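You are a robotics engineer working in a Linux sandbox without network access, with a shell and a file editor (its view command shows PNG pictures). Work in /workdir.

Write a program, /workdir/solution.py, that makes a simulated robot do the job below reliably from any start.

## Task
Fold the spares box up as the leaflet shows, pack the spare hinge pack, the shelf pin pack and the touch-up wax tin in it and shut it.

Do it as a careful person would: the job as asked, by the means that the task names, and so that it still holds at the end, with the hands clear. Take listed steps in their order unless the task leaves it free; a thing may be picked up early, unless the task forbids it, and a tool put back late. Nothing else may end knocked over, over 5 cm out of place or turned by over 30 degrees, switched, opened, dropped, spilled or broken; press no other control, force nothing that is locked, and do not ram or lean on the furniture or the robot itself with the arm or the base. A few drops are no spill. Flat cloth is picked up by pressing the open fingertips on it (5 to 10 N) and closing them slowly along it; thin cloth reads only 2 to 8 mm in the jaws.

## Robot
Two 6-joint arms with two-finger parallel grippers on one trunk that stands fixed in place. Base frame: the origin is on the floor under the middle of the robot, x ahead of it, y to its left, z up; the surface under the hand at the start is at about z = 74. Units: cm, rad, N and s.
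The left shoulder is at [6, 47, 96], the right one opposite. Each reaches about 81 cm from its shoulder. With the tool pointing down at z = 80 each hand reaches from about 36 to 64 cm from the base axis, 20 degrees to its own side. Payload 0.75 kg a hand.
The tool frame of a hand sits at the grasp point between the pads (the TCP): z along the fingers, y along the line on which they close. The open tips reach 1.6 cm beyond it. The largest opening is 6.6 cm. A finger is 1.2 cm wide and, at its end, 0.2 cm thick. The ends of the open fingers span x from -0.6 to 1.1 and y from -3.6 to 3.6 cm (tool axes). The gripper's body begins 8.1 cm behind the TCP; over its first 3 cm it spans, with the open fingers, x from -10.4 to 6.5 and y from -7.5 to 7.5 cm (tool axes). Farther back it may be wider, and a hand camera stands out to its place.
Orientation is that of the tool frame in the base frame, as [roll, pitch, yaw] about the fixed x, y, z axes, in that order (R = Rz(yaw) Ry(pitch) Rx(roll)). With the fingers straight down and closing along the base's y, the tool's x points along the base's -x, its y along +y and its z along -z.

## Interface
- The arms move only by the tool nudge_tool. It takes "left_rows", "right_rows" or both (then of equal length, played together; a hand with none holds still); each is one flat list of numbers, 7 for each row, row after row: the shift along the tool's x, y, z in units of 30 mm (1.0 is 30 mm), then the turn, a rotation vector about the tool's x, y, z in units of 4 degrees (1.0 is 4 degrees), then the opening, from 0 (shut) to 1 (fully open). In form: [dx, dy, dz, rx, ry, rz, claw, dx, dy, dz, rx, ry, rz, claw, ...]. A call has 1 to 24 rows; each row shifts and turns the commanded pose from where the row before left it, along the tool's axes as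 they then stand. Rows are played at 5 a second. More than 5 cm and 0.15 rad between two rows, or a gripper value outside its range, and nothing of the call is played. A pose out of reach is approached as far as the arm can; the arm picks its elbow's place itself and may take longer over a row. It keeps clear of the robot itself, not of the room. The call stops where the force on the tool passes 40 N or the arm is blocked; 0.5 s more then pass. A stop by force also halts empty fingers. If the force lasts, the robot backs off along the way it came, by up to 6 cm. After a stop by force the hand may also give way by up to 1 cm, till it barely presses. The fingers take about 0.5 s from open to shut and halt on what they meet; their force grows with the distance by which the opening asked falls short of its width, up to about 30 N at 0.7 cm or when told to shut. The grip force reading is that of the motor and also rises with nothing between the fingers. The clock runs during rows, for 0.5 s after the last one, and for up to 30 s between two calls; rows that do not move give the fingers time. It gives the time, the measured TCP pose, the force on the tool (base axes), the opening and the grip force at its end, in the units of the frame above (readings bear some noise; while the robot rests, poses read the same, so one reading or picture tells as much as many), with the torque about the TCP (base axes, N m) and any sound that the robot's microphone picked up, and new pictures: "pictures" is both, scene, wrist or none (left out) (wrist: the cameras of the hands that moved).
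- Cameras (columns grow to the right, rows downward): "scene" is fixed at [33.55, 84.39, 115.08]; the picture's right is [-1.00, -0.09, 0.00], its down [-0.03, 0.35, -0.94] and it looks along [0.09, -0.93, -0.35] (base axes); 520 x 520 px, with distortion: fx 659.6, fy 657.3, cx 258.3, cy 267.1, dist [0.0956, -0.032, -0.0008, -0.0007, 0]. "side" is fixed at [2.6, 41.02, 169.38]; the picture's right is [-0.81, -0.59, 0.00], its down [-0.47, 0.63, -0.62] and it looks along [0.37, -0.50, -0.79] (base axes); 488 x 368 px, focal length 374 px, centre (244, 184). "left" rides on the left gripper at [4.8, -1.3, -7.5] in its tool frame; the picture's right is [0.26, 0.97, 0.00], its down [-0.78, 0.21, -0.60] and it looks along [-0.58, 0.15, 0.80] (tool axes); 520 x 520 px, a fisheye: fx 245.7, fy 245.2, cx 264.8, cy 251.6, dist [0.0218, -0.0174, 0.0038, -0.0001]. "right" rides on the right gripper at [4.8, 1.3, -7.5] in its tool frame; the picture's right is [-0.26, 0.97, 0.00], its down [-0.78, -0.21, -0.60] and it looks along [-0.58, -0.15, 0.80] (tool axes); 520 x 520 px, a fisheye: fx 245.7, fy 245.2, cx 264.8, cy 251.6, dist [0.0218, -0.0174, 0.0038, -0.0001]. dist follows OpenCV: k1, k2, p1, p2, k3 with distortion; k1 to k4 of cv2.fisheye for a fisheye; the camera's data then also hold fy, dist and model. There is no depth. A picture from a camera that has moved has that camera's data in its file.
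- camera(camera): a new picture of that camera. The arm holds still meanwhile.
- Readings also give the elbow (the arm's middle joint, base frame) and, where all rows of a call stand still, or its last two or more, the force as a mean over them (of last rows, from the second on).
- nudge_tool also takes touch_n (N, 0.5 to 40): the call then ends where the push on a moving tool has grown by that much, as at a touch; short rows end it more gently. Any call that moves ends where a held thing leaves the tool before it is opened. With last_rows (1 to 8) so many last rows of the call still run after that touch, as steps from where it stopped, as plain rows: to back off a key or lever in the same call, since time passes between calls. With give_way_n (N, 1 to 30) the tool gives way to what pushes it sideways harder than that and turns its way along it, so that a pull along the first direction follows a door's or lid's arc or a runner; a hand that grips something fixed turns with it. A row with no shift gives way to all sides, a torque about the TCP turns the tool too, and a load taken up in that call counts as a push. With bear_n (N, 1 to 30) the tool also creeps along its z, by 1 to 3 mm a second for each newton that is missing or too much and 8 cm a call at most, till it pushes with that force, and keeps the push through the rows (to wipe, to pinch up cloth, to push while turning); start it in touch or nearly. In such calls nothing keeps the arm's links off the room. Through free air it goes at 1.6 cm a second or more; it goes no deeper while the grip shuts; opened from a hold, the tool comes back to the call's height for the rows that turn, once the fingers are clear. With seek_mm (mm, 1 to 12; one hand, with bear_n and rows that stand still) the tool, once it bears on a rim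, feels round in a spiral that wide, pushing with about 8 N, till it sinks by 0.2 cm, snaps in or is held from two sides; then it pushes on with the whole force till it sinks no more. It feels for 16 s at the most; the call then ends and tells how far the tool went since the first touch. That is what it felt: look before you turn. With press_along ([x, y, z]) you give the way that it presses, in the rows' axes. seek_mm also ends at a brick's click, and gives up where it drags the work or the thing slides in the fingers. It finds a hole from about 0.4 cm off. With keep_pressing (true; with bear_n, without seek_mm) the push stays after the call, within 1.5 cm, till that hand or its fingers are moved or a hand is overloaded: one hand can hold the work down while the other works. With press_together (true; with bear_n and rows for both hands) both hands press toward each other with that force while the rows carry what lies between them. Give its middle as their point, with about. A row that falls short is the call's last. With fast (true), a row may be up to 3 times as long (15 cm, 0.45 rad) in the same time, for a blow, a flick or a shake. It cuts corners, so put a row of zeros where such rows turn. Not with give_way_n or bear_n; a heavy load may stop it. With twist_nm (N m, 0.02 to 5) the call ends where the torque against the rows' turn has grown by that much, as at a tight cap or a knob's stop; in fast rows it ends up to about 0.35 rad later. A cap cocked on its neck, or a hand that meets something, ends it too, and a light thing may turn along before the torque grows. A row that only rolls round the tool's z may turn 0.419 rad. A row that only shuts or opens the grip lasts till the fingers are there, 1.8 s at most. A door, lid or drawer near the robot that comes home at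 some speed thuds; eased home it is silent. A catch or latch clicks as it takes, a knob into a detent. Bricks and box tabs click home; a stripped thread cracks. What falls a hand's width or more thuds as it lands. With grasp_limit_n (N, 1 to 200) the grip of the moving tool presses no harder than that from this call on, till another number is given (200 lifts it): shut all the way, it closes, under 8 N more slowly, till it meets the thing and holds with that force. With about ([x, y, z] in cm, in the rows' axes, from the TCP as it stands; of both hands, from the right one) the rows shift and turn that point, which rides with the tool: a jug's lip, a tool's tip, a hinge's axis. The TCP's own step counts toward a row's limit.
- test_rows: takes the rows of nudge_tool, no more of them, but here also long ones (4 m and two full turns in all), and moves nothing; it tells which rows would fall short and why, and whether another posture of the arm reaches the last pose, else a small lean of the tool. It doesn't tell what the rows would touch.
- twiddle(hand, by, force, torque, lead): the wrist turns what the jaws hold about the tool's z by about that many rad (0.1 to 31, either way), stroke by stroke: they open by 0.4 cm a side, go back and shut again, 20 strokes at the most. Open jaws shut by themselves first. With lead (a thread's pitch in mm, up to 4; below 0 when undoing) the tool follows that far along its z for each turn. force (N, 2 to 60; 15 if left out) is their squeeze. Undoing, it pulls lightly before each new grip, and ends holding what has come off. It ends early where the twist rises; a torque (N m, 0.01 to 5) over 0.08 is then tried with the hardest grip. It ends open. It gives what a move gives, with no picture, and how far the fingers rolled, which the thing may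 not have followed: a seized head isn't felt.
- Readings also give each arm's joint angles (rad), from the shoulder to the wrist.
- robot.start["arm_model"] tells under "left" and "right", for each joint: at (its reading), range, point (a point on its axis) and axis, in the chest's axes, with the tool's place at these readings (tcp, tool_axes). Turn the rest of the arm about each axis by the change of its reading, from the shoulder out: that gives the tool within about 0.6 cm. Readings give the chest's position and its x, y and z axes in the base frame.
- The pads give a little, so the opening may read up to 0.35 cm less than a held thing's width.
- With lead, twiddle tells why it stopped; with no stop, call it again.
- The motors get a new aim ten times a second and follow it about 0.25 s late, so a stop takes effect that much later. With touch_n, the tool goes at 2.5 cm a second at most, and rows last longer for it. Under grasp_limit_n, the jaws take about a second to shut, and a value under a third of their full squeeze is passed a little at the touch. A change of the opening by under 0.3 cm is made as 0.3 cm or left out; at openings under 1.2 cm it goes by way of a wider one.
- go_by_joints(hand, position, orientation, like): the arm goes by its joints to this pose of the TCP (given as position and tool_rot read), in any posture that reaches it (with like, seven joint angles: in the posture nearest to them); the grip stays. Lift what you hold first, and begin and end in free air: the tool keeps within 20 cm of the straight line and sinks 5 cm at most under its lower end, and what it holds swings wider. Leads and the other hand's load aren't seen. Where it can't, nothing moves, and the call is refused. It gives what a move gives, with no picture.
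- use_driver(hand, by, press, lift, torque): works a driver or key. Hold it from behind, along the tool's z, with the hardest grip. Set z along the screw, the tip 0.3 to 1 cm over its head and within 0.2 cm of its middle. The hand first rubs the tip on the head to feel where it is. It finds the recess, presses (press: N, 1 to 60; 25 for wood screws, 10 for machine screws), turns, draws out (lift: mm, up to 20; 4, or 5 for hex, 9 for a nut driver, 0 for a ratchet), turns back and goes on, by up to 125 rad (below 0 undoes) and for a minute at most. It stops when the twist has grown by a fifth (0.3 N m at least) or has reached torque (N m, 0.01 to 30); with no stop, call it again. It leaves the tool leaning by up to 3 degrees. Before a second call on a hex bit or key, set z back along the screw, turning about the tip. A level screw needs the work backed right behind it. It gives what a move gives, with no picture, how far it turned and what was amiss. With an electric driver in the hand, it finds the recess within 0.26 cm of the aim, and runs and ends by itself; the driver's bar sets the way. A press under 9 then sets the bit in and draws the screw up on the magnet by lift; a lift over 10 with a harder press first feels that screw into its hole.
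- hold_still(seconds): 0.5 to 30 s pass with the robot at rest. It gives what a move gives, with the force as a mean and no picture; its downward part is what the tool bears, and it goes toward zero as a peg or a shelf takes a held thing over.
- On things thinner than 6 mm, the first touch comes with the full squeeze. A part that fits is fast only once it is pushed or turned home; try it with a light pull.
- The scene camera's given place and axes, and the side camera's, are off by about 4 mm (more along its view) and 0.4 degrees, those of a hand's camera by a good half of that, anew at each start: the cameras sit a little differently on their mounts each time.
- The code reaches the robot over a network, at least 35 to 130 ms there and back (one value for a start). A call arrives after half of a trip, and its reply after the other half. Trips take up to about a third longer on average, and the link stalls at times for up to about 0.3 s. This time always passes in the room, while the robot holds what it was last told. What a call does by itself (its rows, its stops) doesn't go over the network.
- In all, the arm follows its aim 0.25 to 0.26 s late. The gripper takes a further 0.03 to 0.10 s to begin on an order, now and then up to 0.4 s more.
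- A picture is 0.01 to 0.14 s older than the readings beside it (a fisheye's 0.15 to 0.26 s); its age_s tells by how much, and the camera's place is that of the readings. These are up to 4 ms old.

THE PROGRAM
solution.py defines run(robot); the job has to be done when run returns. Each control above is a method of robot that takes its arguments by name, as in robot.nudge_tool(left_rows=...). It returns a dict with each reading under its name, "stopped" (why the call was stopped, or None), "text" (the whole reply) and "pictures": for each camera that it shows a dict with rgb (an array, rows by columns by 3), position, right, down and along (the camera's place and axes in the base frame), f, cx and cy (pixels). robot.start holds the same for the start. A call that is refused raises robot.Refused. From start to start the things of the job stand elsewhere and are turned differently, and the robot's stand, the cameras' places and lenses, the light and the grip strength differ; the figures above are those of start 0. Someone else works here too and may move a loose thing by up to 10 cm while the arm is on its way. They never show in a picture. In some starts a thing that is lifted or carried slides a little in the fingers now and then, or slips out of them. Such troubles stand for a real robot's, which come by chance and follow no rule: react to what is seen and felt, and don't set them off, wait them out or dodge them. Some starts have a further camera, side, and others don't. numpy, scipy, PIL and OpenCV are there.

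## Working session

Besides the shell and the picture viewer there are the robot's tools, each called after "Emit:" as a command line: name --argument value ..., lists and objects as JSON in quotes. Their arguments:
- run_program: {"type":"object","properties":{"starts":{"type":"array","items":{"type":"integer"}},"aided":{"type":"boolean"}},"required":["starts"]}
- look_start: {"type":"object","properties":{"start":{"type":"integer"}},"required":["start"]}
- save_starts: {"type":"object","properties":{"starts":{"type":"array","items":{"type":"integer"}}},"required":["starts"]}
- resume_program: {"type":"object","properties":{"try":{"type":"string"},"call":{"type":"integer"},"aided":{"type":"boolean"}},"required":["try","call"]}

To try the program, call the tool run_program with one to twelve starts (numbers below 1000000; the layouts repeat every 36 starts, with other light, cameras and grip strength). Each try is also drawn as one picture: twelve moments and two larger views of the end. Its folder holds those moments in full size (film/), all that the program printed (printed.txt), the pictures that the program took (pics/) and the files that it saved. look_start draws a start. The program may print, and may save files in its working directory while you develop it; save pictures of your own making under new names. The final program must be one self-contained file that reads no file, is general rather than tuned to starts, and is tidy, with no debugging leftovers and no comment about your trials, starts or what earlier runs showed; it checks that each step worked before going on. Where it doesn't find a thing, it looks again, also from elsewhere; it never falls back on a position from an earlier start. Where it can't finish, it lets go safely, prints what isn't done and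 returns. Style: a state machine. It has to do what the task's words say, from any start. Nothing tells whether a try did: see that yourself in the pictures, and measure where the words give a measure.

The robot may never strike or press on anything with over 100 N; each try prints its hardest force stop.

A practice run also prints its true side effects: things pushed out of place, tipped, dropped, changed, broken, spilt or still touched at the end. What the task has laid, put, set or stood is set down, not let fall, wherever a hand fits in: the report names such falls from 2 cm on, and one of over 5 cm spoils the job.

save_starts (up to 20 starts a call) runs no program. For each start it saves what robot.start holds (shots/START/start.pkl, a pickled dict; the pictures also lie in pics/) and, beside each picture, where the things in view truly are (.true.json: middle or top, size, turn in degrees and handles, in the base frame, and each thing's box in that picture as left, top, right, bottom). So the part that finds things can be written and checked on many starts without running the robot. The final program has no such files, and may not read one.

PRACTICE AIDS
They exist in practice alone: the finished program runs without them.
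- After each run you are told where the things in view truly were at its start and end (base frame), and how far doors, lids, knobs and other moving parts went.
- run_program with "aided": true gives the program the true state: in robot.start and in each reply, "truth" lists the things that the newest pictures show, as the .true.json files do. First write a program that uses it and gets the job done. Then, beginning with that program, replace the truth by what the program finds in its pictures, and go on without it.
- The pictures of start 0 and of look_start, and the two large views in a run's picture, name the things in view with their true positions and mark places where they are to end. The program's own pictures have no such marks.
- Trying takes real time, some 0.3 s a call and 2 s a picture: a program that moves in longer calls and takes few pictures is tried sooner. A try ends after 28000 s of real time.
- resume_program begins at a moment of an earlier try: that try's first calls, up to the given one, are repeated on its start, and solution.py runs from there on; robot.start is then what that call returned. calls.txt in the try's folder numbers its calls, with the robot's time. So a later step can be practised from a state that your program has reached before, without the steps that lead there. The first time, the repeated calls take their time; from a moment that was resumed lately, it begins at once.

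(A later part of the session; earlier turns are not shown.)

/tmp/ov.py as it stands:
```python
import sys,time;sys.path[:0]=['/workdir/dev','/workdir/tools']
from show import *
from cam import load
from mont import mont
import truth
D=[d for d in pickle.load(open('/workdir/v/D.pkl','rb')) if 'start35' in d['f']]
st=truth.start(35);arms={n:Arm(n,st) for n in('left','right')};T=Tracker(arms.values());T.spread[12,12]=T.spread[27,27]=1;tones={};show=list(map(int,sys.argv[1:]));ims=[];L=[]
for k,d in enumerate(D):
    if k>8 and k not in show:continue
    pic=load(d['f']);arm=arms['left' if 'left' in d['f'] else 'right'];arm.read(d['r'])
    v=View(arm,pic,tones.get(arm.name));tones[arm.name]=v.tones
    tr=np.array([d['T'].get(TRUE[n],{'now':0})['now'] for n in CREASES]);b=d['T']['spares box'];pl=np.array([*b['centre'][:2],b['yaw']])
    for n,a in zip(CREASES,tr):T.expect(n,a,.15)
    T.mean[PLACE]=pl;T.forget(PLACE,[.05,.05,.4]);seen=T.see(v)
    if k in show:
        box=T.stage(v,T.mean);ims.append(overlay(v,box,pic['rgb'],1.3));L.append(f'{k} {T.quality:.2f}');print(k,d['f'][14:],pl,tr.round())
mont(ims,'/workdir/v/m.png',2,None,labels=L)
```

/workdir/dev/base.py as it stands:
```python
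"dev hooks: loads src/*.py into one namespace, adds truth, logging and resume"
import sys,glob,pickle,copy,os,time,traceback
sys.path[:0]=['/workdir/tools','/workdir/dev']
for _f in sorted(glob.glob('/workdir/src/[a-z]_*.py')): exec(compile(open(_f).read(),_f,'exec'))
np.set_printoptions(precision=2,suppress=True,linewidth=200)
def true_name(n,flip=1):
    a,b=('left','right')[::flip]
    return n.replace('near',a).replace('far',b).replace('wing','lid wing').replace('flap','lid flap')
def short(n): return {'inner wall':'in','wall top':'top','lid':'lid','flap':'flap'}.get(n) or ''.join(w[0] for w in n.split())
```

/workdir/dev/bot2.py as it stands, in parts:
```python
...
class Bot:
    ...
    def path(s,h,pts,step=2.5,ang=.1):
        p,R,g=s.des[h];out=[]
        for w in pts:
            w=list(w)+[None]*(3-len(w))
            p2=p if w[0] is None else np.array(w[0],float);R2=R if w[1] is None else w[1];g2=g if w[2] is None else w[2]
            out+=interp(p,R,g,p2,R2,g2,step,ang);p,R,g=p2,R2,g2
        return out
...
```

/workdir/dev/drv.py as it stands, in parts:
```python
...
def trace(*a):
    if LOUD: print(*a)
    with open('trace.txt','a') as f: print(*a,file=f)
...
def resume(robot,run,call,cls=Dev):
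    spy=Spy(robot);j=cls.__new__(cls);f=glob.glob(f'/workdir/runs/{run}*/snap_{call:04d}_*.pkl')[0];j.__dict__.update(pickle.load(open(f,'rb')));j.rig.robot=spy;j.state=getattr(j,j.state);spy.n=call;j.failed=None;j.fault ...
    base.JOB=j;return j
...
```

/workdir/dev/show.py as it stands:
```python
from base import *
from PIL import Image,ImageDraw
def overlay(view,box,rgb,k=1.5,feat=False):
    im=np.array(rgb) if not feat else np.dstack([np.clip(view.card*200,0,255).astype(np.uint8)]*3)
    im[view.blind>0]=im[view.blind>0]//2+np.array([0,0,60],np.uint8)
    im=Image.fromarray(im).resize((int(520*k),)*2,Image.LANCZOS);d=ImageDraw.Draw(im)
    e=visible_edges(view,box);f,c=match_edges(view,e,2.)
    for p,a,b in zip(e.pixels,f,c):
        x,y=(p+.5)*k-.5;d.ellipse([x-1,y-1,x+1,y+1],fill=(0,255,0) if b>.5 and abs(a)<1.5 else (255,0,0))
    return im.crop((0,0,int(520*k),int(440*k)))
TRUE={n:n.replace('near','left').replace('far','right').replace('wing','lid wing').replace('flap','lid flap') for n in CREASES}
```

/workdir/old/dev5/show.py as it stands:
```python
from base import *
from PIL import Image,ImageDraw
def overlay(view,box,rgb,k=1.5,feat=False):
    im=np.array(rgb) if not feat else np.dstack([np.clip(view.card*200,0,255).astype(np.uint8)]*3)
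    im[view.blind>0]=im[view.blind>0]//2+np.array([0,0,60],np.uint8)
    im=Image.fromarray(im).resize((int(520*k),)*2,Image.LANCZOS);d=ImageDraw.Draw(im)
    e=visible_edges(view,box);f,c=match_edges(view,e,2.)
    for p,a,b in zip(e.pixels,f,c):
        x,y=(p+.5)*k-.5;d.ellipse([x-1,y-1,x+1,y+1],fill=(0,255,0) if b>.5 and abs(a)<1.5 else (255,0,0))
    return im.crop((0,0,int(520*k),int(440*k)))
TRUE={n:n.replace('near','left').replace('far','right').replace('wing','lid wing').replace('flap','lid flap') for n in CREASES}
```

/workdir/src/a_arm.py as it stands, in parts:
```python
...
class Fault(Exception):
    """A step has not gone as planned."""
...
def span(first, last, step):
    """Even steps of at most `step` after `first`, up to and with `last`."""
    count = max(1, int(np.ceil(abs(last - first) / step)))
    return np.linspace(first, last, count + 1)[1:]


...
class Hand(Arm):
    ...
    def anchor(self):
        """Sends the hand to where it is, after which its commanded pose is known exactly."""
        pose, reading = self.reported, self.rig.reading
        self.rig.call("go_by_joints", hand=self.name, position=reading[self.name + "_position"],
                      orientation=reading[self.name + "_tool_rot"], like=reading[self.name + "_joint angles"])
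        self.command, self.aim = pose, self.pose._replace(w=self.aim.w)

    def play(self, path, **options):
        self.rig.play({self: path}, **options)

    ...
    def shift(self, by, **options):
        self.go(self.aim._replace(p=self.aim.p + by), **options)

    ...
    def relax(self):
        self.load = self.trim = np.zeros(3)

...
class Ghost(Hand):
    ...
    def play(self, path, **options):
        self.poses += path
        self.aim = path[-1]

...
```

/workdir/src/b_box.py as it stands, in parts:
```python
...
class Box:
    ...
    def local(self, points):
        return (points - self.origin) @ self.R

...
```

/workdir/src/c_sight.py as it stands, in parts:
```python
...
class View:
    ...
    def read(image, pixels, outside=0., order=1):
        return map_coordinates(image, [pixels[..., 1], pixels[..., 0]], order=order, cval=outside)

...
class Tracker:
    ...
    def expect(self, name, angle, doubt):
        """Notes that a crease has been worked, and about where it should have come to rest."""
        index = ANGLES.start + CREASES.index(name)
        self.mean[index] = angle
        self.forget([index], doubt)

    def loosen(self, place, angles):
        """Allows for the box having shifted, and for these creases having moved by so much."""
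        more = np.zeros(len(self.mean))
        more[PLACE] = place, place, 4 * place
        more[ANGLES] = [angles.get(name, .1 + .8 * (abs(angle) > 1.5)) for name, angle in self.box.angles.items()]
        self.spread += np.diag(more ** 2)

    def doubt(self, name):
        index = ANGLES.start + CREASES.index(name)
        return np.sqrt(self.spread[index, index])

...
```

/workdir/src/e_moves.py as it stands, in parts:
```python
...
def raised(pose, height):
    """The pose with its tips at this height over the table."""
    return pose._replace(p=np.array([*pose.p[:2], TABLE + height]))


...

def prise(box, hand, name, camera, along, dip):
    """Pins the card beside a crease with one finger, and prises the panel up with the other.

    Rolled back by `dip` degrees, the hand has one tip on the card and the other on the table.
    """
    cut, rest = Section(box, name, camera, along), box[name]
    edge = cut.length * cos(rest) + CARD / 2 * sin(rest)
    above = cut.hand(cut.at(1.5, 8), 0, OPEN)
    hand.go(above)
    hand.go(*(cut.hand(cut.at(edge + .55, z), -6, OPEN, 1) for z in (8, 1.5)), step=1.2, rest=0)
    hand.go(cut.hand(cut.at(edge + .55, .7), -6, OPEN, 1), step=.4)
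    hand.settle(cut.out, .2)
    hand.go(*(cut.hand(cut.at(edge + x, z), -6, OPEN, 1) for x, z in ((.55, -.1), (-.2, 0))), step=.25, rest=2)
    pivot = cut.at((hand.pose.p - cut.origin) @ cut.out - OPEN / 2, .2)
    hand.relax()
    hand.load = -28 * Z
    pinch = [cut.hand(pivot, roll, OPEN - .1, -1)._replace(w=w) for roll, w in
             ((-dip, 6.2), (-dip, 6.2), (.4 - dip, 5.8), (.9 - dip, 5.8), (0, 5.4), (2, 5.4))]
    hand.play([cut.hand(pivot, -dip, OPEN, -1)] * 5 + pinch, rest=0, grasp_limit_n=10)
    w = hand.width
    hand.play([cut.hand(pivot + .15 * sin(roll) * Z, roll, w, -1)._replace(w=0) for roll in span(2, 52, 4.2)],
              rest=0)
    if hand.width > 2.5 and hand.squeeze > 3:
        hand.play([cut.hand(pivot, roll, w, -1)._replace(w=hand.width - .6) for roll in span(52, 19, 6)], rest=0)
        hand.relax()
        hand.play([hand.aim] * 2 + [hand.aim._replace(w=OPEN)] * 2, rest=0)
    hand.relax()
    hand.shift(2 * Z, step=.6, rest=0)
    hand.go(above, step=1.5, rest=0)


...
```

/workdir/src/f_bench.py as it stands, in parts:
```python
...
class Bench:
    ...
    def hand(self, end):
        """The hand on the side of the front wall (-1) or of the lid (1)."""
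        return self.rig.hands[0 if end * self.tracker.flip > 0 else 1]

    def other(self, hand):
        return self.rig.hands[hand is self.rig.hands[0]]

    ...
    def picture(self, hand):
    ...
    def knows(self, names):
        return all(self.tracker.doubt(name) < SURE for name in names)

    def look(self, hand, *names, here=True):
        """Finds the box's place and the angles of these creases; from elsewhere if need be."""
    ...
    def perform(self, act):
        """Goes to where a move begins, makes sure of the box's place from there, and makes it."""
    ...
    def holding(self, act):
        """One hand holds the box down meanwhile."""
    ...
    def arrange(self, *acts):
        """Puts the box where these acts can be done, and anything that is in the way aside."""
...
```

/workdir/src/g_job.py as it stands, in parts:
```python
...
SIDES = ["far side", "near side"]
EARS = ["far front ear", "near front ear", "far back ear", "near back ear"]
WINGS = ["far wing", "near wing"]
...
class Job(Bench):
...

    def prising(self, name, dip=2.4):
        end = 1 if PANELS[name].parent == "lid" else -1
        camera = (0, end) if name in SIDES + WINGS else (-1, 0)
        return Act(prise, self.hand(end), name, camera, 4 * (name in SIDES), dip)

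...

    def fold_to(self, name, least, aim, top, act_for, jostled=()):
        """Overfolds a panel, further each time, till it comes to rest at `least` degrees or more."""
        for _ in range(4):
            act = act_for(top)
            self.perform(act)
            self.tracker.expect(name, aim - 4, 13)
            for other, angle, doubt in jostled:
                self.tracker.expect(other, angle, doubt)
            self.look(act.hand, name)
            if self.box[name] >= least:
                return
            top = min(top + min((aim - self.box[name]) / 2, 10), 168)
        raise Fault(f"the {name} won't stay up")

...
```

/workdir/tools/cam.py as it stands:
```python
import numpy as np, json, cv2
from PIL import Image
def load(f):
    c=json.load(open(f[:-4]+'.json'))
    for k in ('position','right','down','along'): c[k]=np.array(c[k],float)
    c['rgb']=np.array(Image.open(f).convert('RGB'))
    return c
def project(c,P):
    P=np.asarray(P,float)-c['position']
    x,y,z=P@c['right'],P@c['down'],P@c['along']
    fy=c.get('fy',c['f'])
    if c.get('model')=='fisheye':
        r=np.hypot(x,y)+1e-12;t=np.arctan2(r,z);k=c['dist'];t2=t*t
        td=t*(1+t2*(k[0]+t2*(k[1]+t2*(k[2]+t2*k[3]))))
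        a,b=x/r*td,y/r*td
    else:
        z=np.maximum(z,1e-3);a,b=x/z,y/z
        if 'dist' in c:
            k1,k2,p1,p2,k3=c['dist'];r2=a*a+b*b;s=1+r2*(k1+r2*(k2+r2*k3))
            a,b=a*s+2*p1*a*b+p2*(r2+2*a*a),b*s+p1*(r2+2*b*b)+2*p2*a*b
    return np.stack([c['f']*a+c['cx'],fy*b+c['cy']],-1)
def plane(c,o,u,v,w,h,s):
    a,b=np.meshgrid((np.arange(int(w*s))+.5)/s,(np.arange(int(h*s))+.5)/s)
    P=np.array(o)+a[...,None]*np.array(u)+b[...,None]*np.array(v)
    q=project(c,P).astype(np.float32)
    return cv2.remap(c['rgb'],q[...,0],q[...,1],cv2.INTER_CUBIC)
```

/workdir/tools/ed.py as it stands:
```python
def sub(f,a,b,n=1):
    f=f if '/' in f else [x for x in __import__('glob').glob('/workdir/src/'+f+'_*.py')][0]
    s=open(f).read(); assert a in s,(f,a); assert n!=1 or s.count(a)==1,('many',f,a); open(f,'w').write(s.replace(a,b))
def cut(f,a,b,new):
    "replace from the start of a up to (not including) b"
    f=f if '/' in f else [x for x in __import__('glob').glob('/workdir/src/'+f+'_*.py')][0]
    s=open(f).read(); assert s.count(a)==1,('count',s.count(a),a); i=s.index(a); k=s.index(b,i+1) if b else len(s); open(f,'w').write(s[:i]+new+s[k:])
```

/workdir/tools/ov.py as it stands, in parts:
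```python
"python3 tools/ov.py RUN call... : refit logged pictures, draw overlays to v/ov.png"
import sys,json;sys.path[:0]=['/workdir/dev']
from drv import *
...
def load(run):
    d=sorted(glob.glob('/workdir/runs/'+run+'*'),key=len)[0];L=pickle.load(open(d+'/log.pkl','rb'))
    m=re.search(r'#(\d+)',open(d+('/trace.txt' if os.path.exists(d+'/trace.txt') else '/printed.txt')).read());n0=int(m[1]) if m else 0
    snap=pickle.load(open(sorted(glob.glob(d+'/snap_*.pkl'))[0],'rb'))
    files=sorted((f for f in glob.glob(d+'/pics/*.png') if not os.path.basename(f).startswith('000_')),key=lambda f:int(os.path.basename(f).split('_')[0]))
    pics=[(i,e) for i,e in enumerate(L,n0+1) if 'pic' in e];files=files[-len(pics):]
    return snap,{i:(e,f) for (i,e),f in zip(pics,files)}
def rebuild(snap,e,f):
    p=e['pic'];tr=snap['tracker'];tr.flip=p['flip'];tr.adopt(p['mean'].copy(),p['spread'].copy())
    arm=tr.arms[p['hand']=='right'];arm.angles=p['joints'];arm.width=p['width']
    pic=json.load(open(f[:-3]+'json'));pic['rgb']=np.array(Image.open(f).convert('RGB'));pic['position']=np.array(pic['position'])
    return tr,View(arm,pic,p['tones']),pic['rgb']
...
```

```bash
cd /workdir; sed -n 110,358p src/c_sight.py
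```

```text
    own = np.arange(len(NAMES))[:, None] == panel
    inside = np.where(own, -np.inf, box.hits(view.eye, points - .2 * across)).max(0)
    behind = np.where(own, -np.inf, box.hits(view.eye, points + .25 * across))
    beyond, backdrop = behind.max(0), box.turns[behind.argmax(0), 2, 2]
    brink = (facing[:, 0] < 0) & (face[:, 2] > .5) & (np.abs(backdrop) < .4)    # a lit top before a dim wall
    faint = ~cut & (np.isfinite(beyond) | (points[:, 2] < TABLE + .6))          # these may be lost in shadow
    pixels = view.project(points)
    keep = (view.sees(pixels) & (inside < .2) & (beyond < .4 - .2 * ~brink) & (np.abs(facing[:, 0]) > .12)
            & (np.isinf(beyond) | cut & (band > 1.3) | brink))
    points, pixels, across = points[keep], pixels[keep], across[keep]
    slopes = np.stack([view.project(points + .01 * way) - pixels for way in (X, Y, Z)], 2) * 100
    along = np.einsum("nij,nj->ni", slopes, np.cross(outs, normals)[keep])
    ways = along[:, ::-1] * (1, -1) / np.linalg.norm(along, axis=1, keepdims=True)
    pull = np.einsum("ni,nij->nj", ways, slopes)
    sign = np.sign((pull * across).sum(1, keepdims=True))
    return Edges(panel[keep], cut[keep], faint[keep], points, pixels, ways * sign, pull * sign)


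def match_edges(view, edges, reach):
    """How far out (pixels) the picture has each edge, and how clearly (0 to 1)."""
    steps = np.arange(-reach - 2, reach + 2.1, .5)
    pixels = edges.pixels[:, None] + steps[:, None] * edges.normals[:, None]
    values = view.read(view.card, pixels)
    inner, outer = np.maximum(values[:, :-6], values[:, 1:-5]), values[:, 5:-1]
    steps = steps[3:-3]
    clear = np.clip((inner - outer) / np.maximum(inner, .3) * 1.7, 0, 1) * (inner > .12)
    clear *= view.sees(pixels[:, 3:-3])
    drop = values[:, 1:-5] - values[:, 5:-1]
    peaks = (drop[:, 1:-1] >= drop[:, :-2]) & (drop[:, 1:-1] > drop[:, 2:])
    best = (peaks * (clear * np.exp(-.5 * (steps / reach) ** 2))[:, 1:-1]).argmax(1) + 1
    rows = np.arange(len(best))
    before, top, after = (drop[rows, best + k] for k in (-1, 0, 1))
    fine = .25 * (before - after) / np.minimum(before - 2 * top + after, -1e-6)
    return steps[best] + np.clip(fine, -.5, .5), clear[rows, best] * peaks[rows, best - 1]


def agreement(view, box, among=slice(None), reach=2.):
    """For each edge that should be seen: its panel, how well the picture bears it out, its weight."""
    edges = visible_edges(view, box, among)
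    found, clear = match_edges(view, edges, reach)
    fits = clear * np.exp(-.5 * (found / reach) ** 2)
    return edges.panel, fits, np.where(edges.faint, np.maximum(fits, .2), 1)


PLACE, ANGLES, JITTER = slice(30, 33), slice(33, 47), slice(47, 53)
SURE = 3            # degrees of doubt under which a crease's angle counts as known
UNSURE = 5          # and from which it has to be searched for

Fit = namedtuple("Fit", "quality support state spread seen")


class Tracker:
    """A Kalman filter on the arms' joint offsets, their cameras' seats and the box's state."""

    def __init__(self, arms):
        self.arms = list(arms)
        self.flip = 1
        self.mean = np.zeros(53)
        hand = [.01, .008, .008, .04, .04, .04] + [.17] * 3 + [.003] * 3 + [.3, .15, .12]
        self.spread = np.diag(np.square(hand * 2 + [9, 9, 30] + [.2] * 14 + [0] * 6))

    @property
    def box(self):
        return Box(self.mean[PLACE], self.mean[ANGLES], self.flip)

    def hand(self, arm):
        """Where the state has an arm's joint offsets, its camera's slip and its stand."""
        first = 15 * self.arms.index(arm)
        return slice(first, first + 6), slice(first + 6, first + 12), slice(first + 12, first + 15)

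    def forget(self, where, doubt):
        index = np.arange(len(self.mean))[where]
        self.spread[index] = self.spread[:, index] = 0
        self.spread[index, index] = np.square(doubt)

    def expect(self, name, angle, doubt):
        """Notes that a crease has been worked, and about where it should have come to rest."""
        index = ANGLES.start + CREASES.index(name)
        self.mean[index] = angle
        self.forget([index], doubt)

    def loosen(self, place, angles):
        """Allows for the box having shifted, and for these creases having moved by so much."""
        more = np.zeros(len(self.mean))
        more[PLACE] = place, place, 4 * place
        more[ANGLES] = [angles.get(name, .1 + .8 * (abs(angle) > 1.5)) for name, angle in self.box.angles.items()]
        self.spread += np.diag(more ** 2)

    def doubt(self, name):
        index = ANGLES.start + CREASES.index(name)
        return np.sqrt(self.spread[index, index])

    def adopt(self, mean, spread):
        self.mean, self.spread = mean, spread
        for arm in self.arms:
            arm.offset, _, arm.stand = (mean[part].copy() for part in self.hand(arm))

    def touch(self, arm, height):
        """Learns from the fingertips being at a known height."""
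        tip, _, pivots, hinges = arm.forward(arm.angles + arm.offset)
        slope = np.zeros(len(self.mean))
        joints, _, stand = self.hand(arm)
        slope[joints], slope[stand] = np.cross(hinges, tip - pivots)[:, 2], Z
        gain = self.spread @ slope / (slope @ self.spread @ slope + .04 ** 2)
        self.adopt(self.mean + gain * (height - tip[2]), self.spread - np.outer(gain, slope @ self.spread))

    def stage(self, view, state):
        """Puts the camera where this state has it, and gives the state's box."""
        joints, slip, stand = self.hand(view.arm)
        view.locate(state[joints], state[slip] + state[JITTER], state[stand])
        return Box(state[PLACE], state[ANGLES], self.flip)

    def place_camera(self, view):
        """Puts the camera of any picture where the present state has it."""
        view.locate(*(self.mean[part] for part in self.hand(view.arm)))

    def slopes(self, view, box, edges):
        """How many pixels each edge point moves out for each unit of the state."""
        def about(pivots, hinges):
            return np.einsum("nj,nkj->nk", edges.pull, np.cross(hinges, edges.points[:, None] - pivots))

        joints, slip, stand = self.hand(view.arm)
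        result = np.zeros((len(edges.points), len(self.mean)))
        result[:, joints], result[:, stand] = -about(view.pivots, view.hinges), -edges.pull
        result[:, slip] = result[:, JITTER] = -np.hstack([edges.pull @ view.tool, about(view.eye, view.tool.T)])
        result[:, PLACE] = np.hstack([edges.pull[:, :2], np.radians(about(box.origin, Z))])
        pivots = np.einsum("kij,kj->ki", box.turns, [p.crease for p in PANELS.values()]) + box.shifts
        outs = np.einsum("kij,kj->ki", box.turns, [p.out for p in PANELS.values()])
        swings = about(pivots, np.cross(outs, box.turns[:, :, 2])) * MOVES[:, edges.panel].T
        result[:, ANGLES] = np.radians(swings[:, 1:])
        return result

    def refine(self, view, state, reaches, trusted):
        """Fits the state to the edges of the trusted panels."""
        prior = np.linalg.inv(self.spread)
        for reach in reaches:
            box = self.stage(view, state)
            edges = visible_edges(view, box, trusted[SHAPE.panel])
            found, clear = match_edges(view, edges, reach)
            slopes, step = self.slopes(view, box, edges), np.zeros(len(state))
            for scale in np.maximum(reach / np.arange(1.5, 5), .9):
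                miss = (found - slopes @ step) / scale
                weights = clear ** 2 * np.where(edges.cut, .3, .1) / (scale * (1 + miss ** 2)) ** 2
                sureness = prior + slopes.T @ (weights[:, None] * slopes)
                step = np.linalg.solve(sureness, slopes.T @ (weights * found) - prior @ (state - self.mean))
            state = state + step
        return state, np.linalg.inv(sureness)

    def scan(self, view, state, names, trusted):
        """Tries one crease at all its likely angles, or two together more coarsely."""
        index = [ANGLES.start + CREASES.index(name) for name in names]
        doubts, grids, coarse = np.array([self.doubt(name) for name in names]), [], 1.7 ** (len(names) - 1)
        for name, mean, doubt in zip(names, self.mean[index], doubts):
            reach, most = (3 * doubt, 100) if name in ("back wall", "lid") else (max(2.5 * doubt, 48), 150)
            angles = np.arange(mean - reach, mean + reach, coarse * (1.3 if name == "lid" else 2.5))
            grids.append(angles[(angles > (-50 if "ear" in name else -8)) & (angles < most)])
        faces = SHAPE.faces[(MOVES[NAMES.index(names[0])] & trusted)[SHAPE.label(SHAPE.faces)]]

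        def score(angles):
            state[index] = angles
            box = self.stage(view, state)
            _, fits, weights = agreement(view, box, trusted[SHAPE.panel], 2.5 * coarse)
            return ((fits - .35) @ weights - 1.5 * view.off_card(box.folded(faces)).sum()
                    - 3 * np.log1p(((angles - self.mean[index]) / doubts) ** 2 / 3).sum())

        state[index] = max(itertools.product(*grids), key=score)

    def search(self, view, reach, twist):
        """The state with the box where its outline fits best, within so many cm and degrees."""
        state = self.mean.copy()
        box = self.stage(view, state)
        points, outs, _ = box.rim()
        around = (points + 1.6 * outs)[SHAPE.cut][::3]
        around = around[np.isinf(box.hits(view.eye, around).max(0))]
        points = np.vstack([box.folded(SHAPE.faces[::3]), around]) - box.origin
        signs = np.where(np.arange(len(points)) < len(points) - len(around), 1, -1.5)
        image = cv2.GaussianBlur(view.whiteness, (0, 0), 2)
        steps = np.linspace(-reach, reach, 2 * min(int(reach), 13) + 1)
        places = box.origin + np.array([(x, y, 0) for x in steps for y in steps])
        best = -np.inf
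        for yaw in np.arange(-twist, twist + .1, 4.):
            pixels = view.project(places[:, None] + points @ spin(Z, yaw).T)
            scores = view.read(image, pixels, order=0) @ signs
            if scores.max() > best:
                best, state[PLACE] = scores.max(), [*places[scores.argmax(), :2], box.place[2] + yaw]
        return state

    def fit(self, view, state, reaches):
        """Fits the state to a picture: first the panels that are well known, then the others."""
        def placed():
            return np.array([not set(lineage(name)) & set(doubtful) for name in NAMES])

        doubtful = [name for name in CREASES if self.doubt(name) >= UNSURE]
        state, spread = self.refine(view, state, reaches, placed())
        while doubtful:
            names = [doubtful.pop(0)]
            if names == ["back wall"] and "lid" in doubtful:
                names.append(doubtful.pop(doubtful.index("lid")))
            self.scan(view, state, names, placed())
            state, spread = self.refine(view, state, (3,), placed())
        state, spread = self.refine(view, state, (4, 3, 2.5), placed())
        box = self.stage(view, state)
        panels, fits, weights = agreement(view, box)
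        support, expected = (np.bincount(panels, values, len(NAMES)) for values in (fits * weights, weights))
        seen = {name for group in (np.eye(len(NAMES)), MOVES)
                for name, good in zip(NAMES, group @ support > np.maximum(3, group @ expected / 2)) if good}
        surprise = (state - self.mean) @ np.linalg.solve(self.spread, state - self.mean)
        lid = box.folded(SHAPE.faces[SHAPE.label(SHAPE.faces) == NAMES.index("lid")])
        quality = (support.sum() / (expected.sum() + 10) - max(0, surprise - 60) / 300
                   - max(0, 2 * view.off_card(lid).mean() - .1))
        return Fit(quality, support.sum(), state, spread, seen)

    def adopt_fit(self, view, fit):
        """Takes the fit over, but for the doubtful creases that the picture doesn't show."""
        guesses = [(name, angle, self.doubt(name)) for name, angle in self.box.angles.items()]
        self.adopt(fit.state, fit.spread)
        self.stage(view, fit.state)
        for name, angle, doubt in guesses:
            if doubt >= UNSURE and name not in fit.seen:
                self.expect(name, angle, doubt)
            elif doubt >= UNSURE and self.doubt(name) >= SURE:
                self.expect(name, self.box[name], max(UNSURE, self.doubt(name)))

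    def see(self, view, reach=0):
        """Takes in a picture; with a reach (cm), the box is looked for that far off if need be."""
        self.mean[JITTER] = 0
        self.forget(JITTER, [.06] * 3 + [.002] * 3)
        fit = self.fit(view, self.mean.copy(), (14, 9, 6, 4))
        if fit.quality < .7 and reach:
            loose = copy.copy(self)
            loose.spread = self.spread.copy()
            loose.forget(PLACE, [9, 9, 30])
            found = self.search(view, reach, 44)
            near, far = (tracker.fit(view, found.copy(), (20, 14, 9, 6, 4)) for tracker in (self, loose))
            far = far._replace(quality=(far.quality - .04) * (far.support > 50))
            fit = max(fit, near, far, key=lambda f: f.quality)
        self.quality = fit.quality
        if fit.quality > .55:
            self.adopt_fit(view, fit)
        return fit.quality > .55

    def worth(self, view, names):
        """How much a picture from an imagined view would tell of the box's place and these creases."""
        box = self.stage(view, self.mean)
        edges = visible_edges(view, box)
        wanted = [*range(PLACE.start, PLACE.stop), *(ANGLES.start + CREASES.index(n) for n in names)]
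        slopes = self.slopes(view, box, edges)[edges.cut][:, wanted] * ([.1, .1, .5] + [1.5] * len(names))
        doubts = np.diag(np.linalg.inv(.05 * slopes.T @ slopes + .02 * np.eye(len(wanted))))
        return -np.log(doubts + .1).sum() + np.log(1 + edges.cut.sum())
```

```bash
cd /workdir; PYTHONPATH=tools python3 - <<'E'
from ed import *
sub('e','''def prise(box, hand, name, camera, along, dip):''','''def prise(box, hand, name, camera, along, dip, top):''')
sub('e','''    Rolled back by `dip` degrees, the hand has one tip on the card and the other on the table.
''','''    Rolled back by `dip` degrees, the hand has one tip on the card and the other on the table;
    from there it rolls on to `top`. The jaws close only a little, in case the card slips out.
''')
cut('e','''    w = hand.width
    hand.play([cut.hand(pivot + .15''','''        hand.relax()
        hand.play([hand.aim] * 2''','''    w = hand.width
    least = w - .5 - top / 24
    hand.play([cut.hand(pivot + .15 * sin(roll) * Z, roll, w, -1)._replace(w=least) for roll in span(2, top, 4.2)])
    if hand.width > least + .2 and hand.squeeze > 1.5:
        hand.play([cut.hand(pivot, roll, w, -1)._replace(w=hand.width - .6) for roll in span(top, .36 * top, 6)],
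                  rest=0)
''')
cut('g','''    def prising(self''','''    def fold_to(''','''    def prising(self, name, dip=2.4, top=52):
        end = 1 if PANELS[name].parent == "lid" else -1
        camera = (0, end) if name in SIDES + WINGS else (-1, 0)
        return Act(prise, self.hand(end), name, camera, 4 * (name in SIDES), dip, top)

    def strip(self, hand):
        """Lays down card that has come up with a fingertip, and pins it while that hand lifts."""
        end = 1 if hand is self.hand(-1) else -1
        pin = Act(press, self.other(hand), end, self.box.local(hand.aim.p)[1] + 8 * end, 30)
        hand.go(raised(hand.aim, .4), step=.8)
        self.holders.add(hand)
        self.tracker.loosen(1.5, {})
        with self.holding(pin):
            hand.shift(8 * Z, step=.6)
            self.holders.remove(hand)

    def prise_up(self, name, enough, *then):
        """Prises a panel up till it stays this high, then makes room for the acts that follow."""
        if self.box[name] <= enough:
            self.arrange(self.prising(name), *then)
        dips, dip = itertools.cycle((3.1, 2.4, 3.6, 1.9)), 2.4
        for _ in range(9):
            before = self.box[name]
            if before > enough:
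                self.arrange(*then)
                return
            top = 32 if before < 6 and name.startswith("far") else 52
            act = self.prising(name, dip, top)
            self.perform(act)
            self.tracker.expect(name, before + .3 * top, 10)
            if PANELS[name].parent == "lid":
                self.tracker.loosen(0, {"back wall": 4, "lid": 2})
            if not self.tracker.see(self.picture(act.hand), 4):
                self.strip(act.hand)
            if not self.knows([name]):
                self.look(act.hand, name, here=False)
            if self.box[name] < before + 4:
                dip = next(dips)
        raise Fault(f"the {name} won't come off the table")

''')
E
grep -n "look r\|look l" runs/07[1-3]_*/trace.txt | wc -l; grep -h -A1 "prise" runs/07[1-3]_*/trace.txt | grep look | awk '{print $4}' | sort | uniq -c
```

```text
619
    116 1p
     17 2p
      3 3p
```

```bash
cd /workdir; cat > v/t2.py <<'E'
import sys;sys.path[:0]=['/workdir/tools']
from ov import *
from multiprocessing import Pool
def one(run):
    snap,P=load(run);out=[]
    lines=open(glob.glob('/workdir/runs/'+run)[0]+'/trace.txt').read().split('\n')
    for k,l in enumerate(lines):
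        m=re.match(r'#(\d+) prise (.) (.*)',l)
        if not m: continue
        nxt=[x for x in lines[k+1:k+4] if 'look' in x]
        if not nxt: continue
        mm=re.match(r'#(\d+) +look . (\d+)p',nxt[0])
        if int(mm[2])<2: continue
        cs=sorted(c for c in P if c<=int(mm[1]))[-int(mm[2]):]
        e,f=P[cs[0]];tr,v,rgb=rebuild(snap,e,f);ok=tr.see(v,4);out.append((run,cs[0],m[3],ok,round(tr.quality,2),round(tr.doubt(m[3].strip()),1)))
    return out
for o in Pool(2).map(one,open('/workdir/v/R.txt').read().split()):
    for x in o: print(*x)
E
python3 v/t2.py
```

```text
073_start22 531 far wing True 0.83 5.0
073_start1 315 inner wall False 0.51 10.0
073_start14 245 inner wall True 0.69 2.1
073_start14 596 far wing True 0.73 5.0
073_start3 524 flap True 0.8 2.1
073_start3 572 far wing True 0.81 5.0
073_start31 516 far wing True 0.82 5.0
073_start34 664 far wing True 0.84 5.0
073_start34 787 flap True 0.65 5.0
073_start8 579 far wing True 0.81 5.0
072_start20 566 far wing True 0.69 5.0
072_start32 532 far wing True 0.77 5.0
071_start12 511 far wing True 0.81 5.0
071_start12 629 flap True 0.6 5.0
071_start21 107 near side True 0.9 1.8
071_start21 188 far side True 0.84 1.7
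071_start21 558 flap True 0.83 5.0
071_start21 574 flap True 0.81 5.0
071_start21 590 flap True 0.83 5.0
071_start21 747 near wing True 0.87 6.4
```

```bash
cd /workdir; PYTHONPATH=tools python3 - <<'E'
from ed import *
sub('g','''            if not self.tracker.see(self.picture(act.hand), 4):
                self.strip(act.hand)
''','''            if not self.tracker.see(self.picture(act.hand), 4) and self.tracker.quality < .4:
                self.strip(act.hand)
''')
sub('c','''        self.flip = 1
''','''        self.flip = 1
        self.quality = 0.       # how well the newest picture bore the state out
''')
E
cat > solution.py <<'E'
import sys;sys.path[:0]=['/workdir/dev']
from drv import *
import drv
def run(robot):
  try:
    drv.LOUD=True
    j=resume(robot,'075_start36',78)
    j.rig.reading=robot.start
    for h in j.rig.hands: h.read(robot.start);h.load=h.borne=h.trim=np.zeros(3);h.aim=h.pose;h.meant=h.angles+h.offset;h.anchor()
    l,h=j.rig.hands
    j.tracker.mean[PLACE]=37,-7.4,-3;j.tracker.loosen(.5,{})
    for a in (('near side',89,1),('near front ear',-31,1),('near back ear',-31,1),('far side',16,10)): j.tracker.expect(*a)
    print(j.tracker.see(j.picture(h),4),j.tracker.quality)
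    j.strip(h);j.look(h,'far side',here=False);print(j.holders)
  except Exception as e: print('EXC',repr(e)[:200])
E
```

```text
(no output)
```

Emit:
resume_program --try "074_start36" --call 169 --aided true

```text
start 36: the program ran to its end; ended at 385 s after 5 calls; force stops 0; side effects: spares box is still touched; picture: runs/081_start36/film.png
truly, at the start (base frame, cm): spares box middle [44.1, -24.0, 74.1], turned 4.0 degrees; spare hinge pack middle [53.8, -55.8, 75.2], turned -104.0 degrees; spares box inside top [44.1, -23.9, 74.3], turned 4.0 degrees; shelf pin pack middle [34.1, -53.1, 75.1], turned -107.0 degrees; touch-up wax tin middle [52.5, 31.9, 75.2], turned 135.0 degrees; spares box left lid wing middle [31.5, -2.3, 74.1], turned to 0.0 degrees (shut 90.0, open 0.0); spares box left front ear middle [32.5, -36.0, 74.1], turned to -0.0 degrees (shut 90.0, open 0.0); spares box left back ear middle [31.1, -13.6, 74.1], turned to 0.0 degrees (shut 90.0, open 0.0); spares box lid middle [42.7, -1.9, 74.1], turned to 0.0 degrees (shut 90.0, open 0.0); spares box lid flap middle [42.1, 8.4, 74.1], turned to 0.0 degrees (shut 90.0, open 0.0); spares box back wall middle [43.4, -12.7, 74.1], turned to -0.0 degrees (shut 90.0, open 0.0); spares box inner wall middle [45.2, -41.2, 74.1], turned to -0.0 degrees (shut 90.0, open 0.0); spares box wall top middle [45.0, -38.3, 74.1], turned to -0.0 degrees (shut 90.0, open 0.0); spares box front wall middle [44.8, -35.3, 74.1], turned to -0.0 degrees (shut 90.0, open 0.0); spares box left side middle [31.8, -24.8, 74.1], turned to 0.0 degrees (shut 90.0, open 0.0); spares box right lid wing middle [53.9, -0.9, 74.1], turned to 0.0 degrees (shut 90.0, open 0.0)
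truly, at the end (base frame, cm): spares box middle [36.2, -7.6, 74.1], turned -5.0 degrees; spare hinge pack middle [53.8, -55.8, 75.2], turned -104.0 degrees; spares box inside top [36.2, -7.4, 74.3], turned -5.0 degrees; shelf pin pack middle [34.1, -53.1, 75.1], turned -107.0 degrees; touch-up wax tin middle [52.5, 31.9, 75.2], turned 135.0 degrees; spares box right side middle [48.3, -8.6, 75.0], turned to 18.3 degrees (shut 90.0, open 0.0); spares box right front ear middle [47.3, -19.8, 75.0], turned to 0.4 degrees (shut 90.0, open 0.0); spares box front wall middle [35.2, -18.9, 74.2], turned to 0.1 degrees (shut 90.0, open 0.0); spares box right back ear middle [49.2, 2.6, 75.0], turned to 0.0 degrees (shut 90.0, open 0.0); spares box wall top middle [34.9, -21.8, 74.2], turned to 0.0 degrees (shut 90.0, open 0.0); spares box inner wall middle [34.7, -24.8, 74.2], turned to 0.0 degrees (shut 90.0, open 0.0); spares box back wall middle [37.1, 3.7, 74.2], turned to 0.0 degrees (shut 90.0, open 0.0); spares box left side middle [26.5, -6.8, 76.8], turned to 89.1 degrees (shut 90.0, open 0.0); box leaflet middle [70.3, -1.8, 87.3], turned -94.0 degrees; spares box left front ear middle [24.1, -17.4, 76.8], turned to -31.0 degrees (shut 90.0, open 0.0); spares box right lid wing middle [49.3, 13.8, 74.2], turned to 0.7 degrees (shut 90.0, open 0.0)
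truly, parts that move: spares box left lid wing turns from 90 (shut) to 0 (open) degrees: 0 at the start, 0 to 0 on the way, 0 at the end; spares box left front ear turns from 90 (shut) to 0 (open) degrees: -0 at the start, -31.1 to -0 on the way, -31 at the end; spares box left back ear turns from 90 (shut) to 0 (open) degrees: 0 at the start, 0 to 0 on the way, 0 at the end; spares box lid turns from 90 (shut) to 0 (open) degrees: 0 at the start, 0 to 0 on the way, 0 at the end; spares box lid flap turns from 90 (shut) to 0 (open) degrees: 0 at the start, 0 to 0.1 on the way, 0.1 at the end; spares box back wall turns from 90 (shut) to 0 (open) degrees: -0 at the start, -2 to -0 on the way, 0 at the end; spares box inner wall turns from 90 (shut) to 0 (open) degrees: -0 at the start, -0 to -0 on the way, 0 at the end; spares box wall top turns from 90 (shut) to 0 (open) degrees: -0 at the start, -0 to -0 on the way, 0 at the end
False 0.39958356028691294
#83 press l
EXC Fault('no free way for the left hand to [37. -4. 83.]')
```

```bash
cd /workdir; PYTHONPATH=tools python3 - <<'E'
from ed import *
sub('g','''            if not self.tracker.see(self.picture(act.hand), 4) and self.tracker.quality < .4:
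''','''            if not self.tracker.see(self.picture(act.hand), 13):
''')
sub('c','''        self.quality = 0.       # how well the newest picture bore the state out
''','')
sub('g','''        pin = Act(press, self.other(hand), end, self.box.local(hand.aim.p)[1] + 8 * end, 30)
''','''        u, v, _ = self.box.local(hand.aim.p)
        pin = Act(press, self.other(hand), end, v + end * (12 - abs(u) / 3), 30, 18, -.4 * u)
''')
E
sed -i 's/picture(h),4)/picture(h),13)/' solution.py
```

```text
(no output)
```

Emit:
resume_program --try "074_start36" --call 169 --aided true

```text
start 36: the program ran to its end; ended at 422 s after 22 calls; force stops 0; side effects: none; picture: runs/082_start36/film.png
truly, at the start (base frame, cm): spares box middle [44.1, -24.0, 74.1], turned 4.0 degrees; spare hinge pack middle [53.8, -55.8, 75.2], turned -104.0 degrees; spares box inside top [44.1, -23.9, 74.3], turned 4.0 degrees; shelf pin pack middle [34.1, -53.1, 75.1], turned -107.0 degrees; touch-up wax tin middle [52.5, 31.9, 75.2], turned 135.0 degrees; spares box left lid wing middle [31.5, -2.3, 74.1], turned to 0.0 degrees (shut 90.0, open 0.0); spares box left front ear middle [32.5, -36.0, 74.1], turned to -0.0 degrees (shut 90.0, open 0.0); spares box left back ear middle [31.1, -13.6, 74.1], turned to 0.0 degrees (shut 90.0, open 0.0); spares box lid middle [42.7, -1.9, 74.1], turned to 0.0 degrees (shut 90.0, open 0.0); spares box lid flap middle [42.1, 8.4, 74.1], turned to 0.0 degrees (shut 90.0, open 0.0); spares box back wall middle [43.4, -12.7, 74.1], turned to -0.0 degrees (shut 90.0, open 0.0); spares box inner wall middle [45.2, -41.2, 74.1], turned to -0.0 degrees (shut 90.0, open 0.0); spares box wall top middle [45.0, -38.3, 74.1],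 turned to -0.0 degrees (shut 90.0, open 0.0); spares box front wall middle [44.8, -35.3, 74.1], turned to -0.0 degrees (shut 90.0, open 0.0); spares box left side middle [31.8, -24.8, 74.1], turned to 0.0 degrees (shut 90.0, open 0.0); spares box right lid wing middle [53.9, -0.9, 74.1], turned to 0.0 degrees (shut 90.0, open 0.0)
truly, at the end (base frame, cm): spares box middle [36.3, -7.5, 74.1], turned -5.0 degrees; spare hinge pack middle [53.8, -55.8, 75.2], turned -104.0 degrees; spares box inside top [36.3, -7.4, 74.3], turned -5.0 degrees; shelf pin pack middle [34.1, -53.1, 75.1], turned -107.0 degrees; touch-up wax tin middle [52.5, 31.9, 75.2], turned 135.0 degrees; spares box right side middle [48.5, -8.6, 75.0], turned to 18.5 degrees (shut 90.0, open 0.0); spares box right front ear middle [47.4, -19.8, 75.0], turned to 0.5 degrees (shut 90.0, open 0.0); spares box front wall middle [35.3, -18.8, 74.2], turned to 0.2 degrees (shut 90.0, open 0.0); spares box right back ear middle [49.4, 2.6, 75.0], turned to 0.1 degrees (shut 90.0, open 0.0); spares box wall top middle [35.0, -21.8, 74.2], turned to -0.0 degrees (shut 90.0, open 0.0); spares box left side middle [26.7, -6.7, 76.8], turned to 89.0 degrees (shut 90.0, open 0.0); spares box back wall middle [37.3, 3.8, 74.2], turned to 0.0 degrees (shut 90.0, open 0.0); spares box inner wall middle [34.8, -24.7, 74.2], turned to -0.0 degrees (shut 90.0, open 0.0); spares box left front ear middle [24.2, -17.3, 76.8], turned to -31.0 degrees (shut 90.0, open 0.0); spares box left back ear middle [26.1, 4.3, 76.8], turned to -31.0 degrees (shut 90.0, open 0.0); box leaflet middle [70.3, -1.8, 87.3], turned -94.0 degrees
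truly, parts that move: spares box left lid wing turns from 90 (shut) to 0 (open) degrees: 0 at the start, 0 to 0 on the way, 0 at the end; spares box left front ear turns from 90 (shut) to 0 (open) degrees: -0 at the start, -31.1 to -0 on the way, -31 at the end; spares box left back ear turns from 90 (shut) to 0 (open) degrees: 0 at the start, -31.1 to 0 on the way, -31 at the end; spares box lid turns from 90 (shut) to 0 (open) degrees: 0 at the start, -0.1 to 0 on the way, -0 at the end; spares box lid flap turns from 90 (shut) to 0 (open) degrees: 0 at the start, 0 to 0.1 on the way, 0.1 at the end; spares box back wall turns from 90 (shut) to 0 (open) degrees: -0 at the start, -2 to 0.1 on the way, 0 at the end; spares box inner wall turns from 90 (shut) to 0 (open) degrees: -0 at the start, -0 to -0 on the way, -0 at the end; spares box wall top turns from 90 (shut) to 0 (open) degrees: -0 at the start, -0 to -0 on the way, -0 at the end
False 0.38914346585965753
#83 press l
#100   look r 1p q0.92 fs=18/18 @36.2,-7.6,-5 e-0.1,-0.1,-0
set()
```

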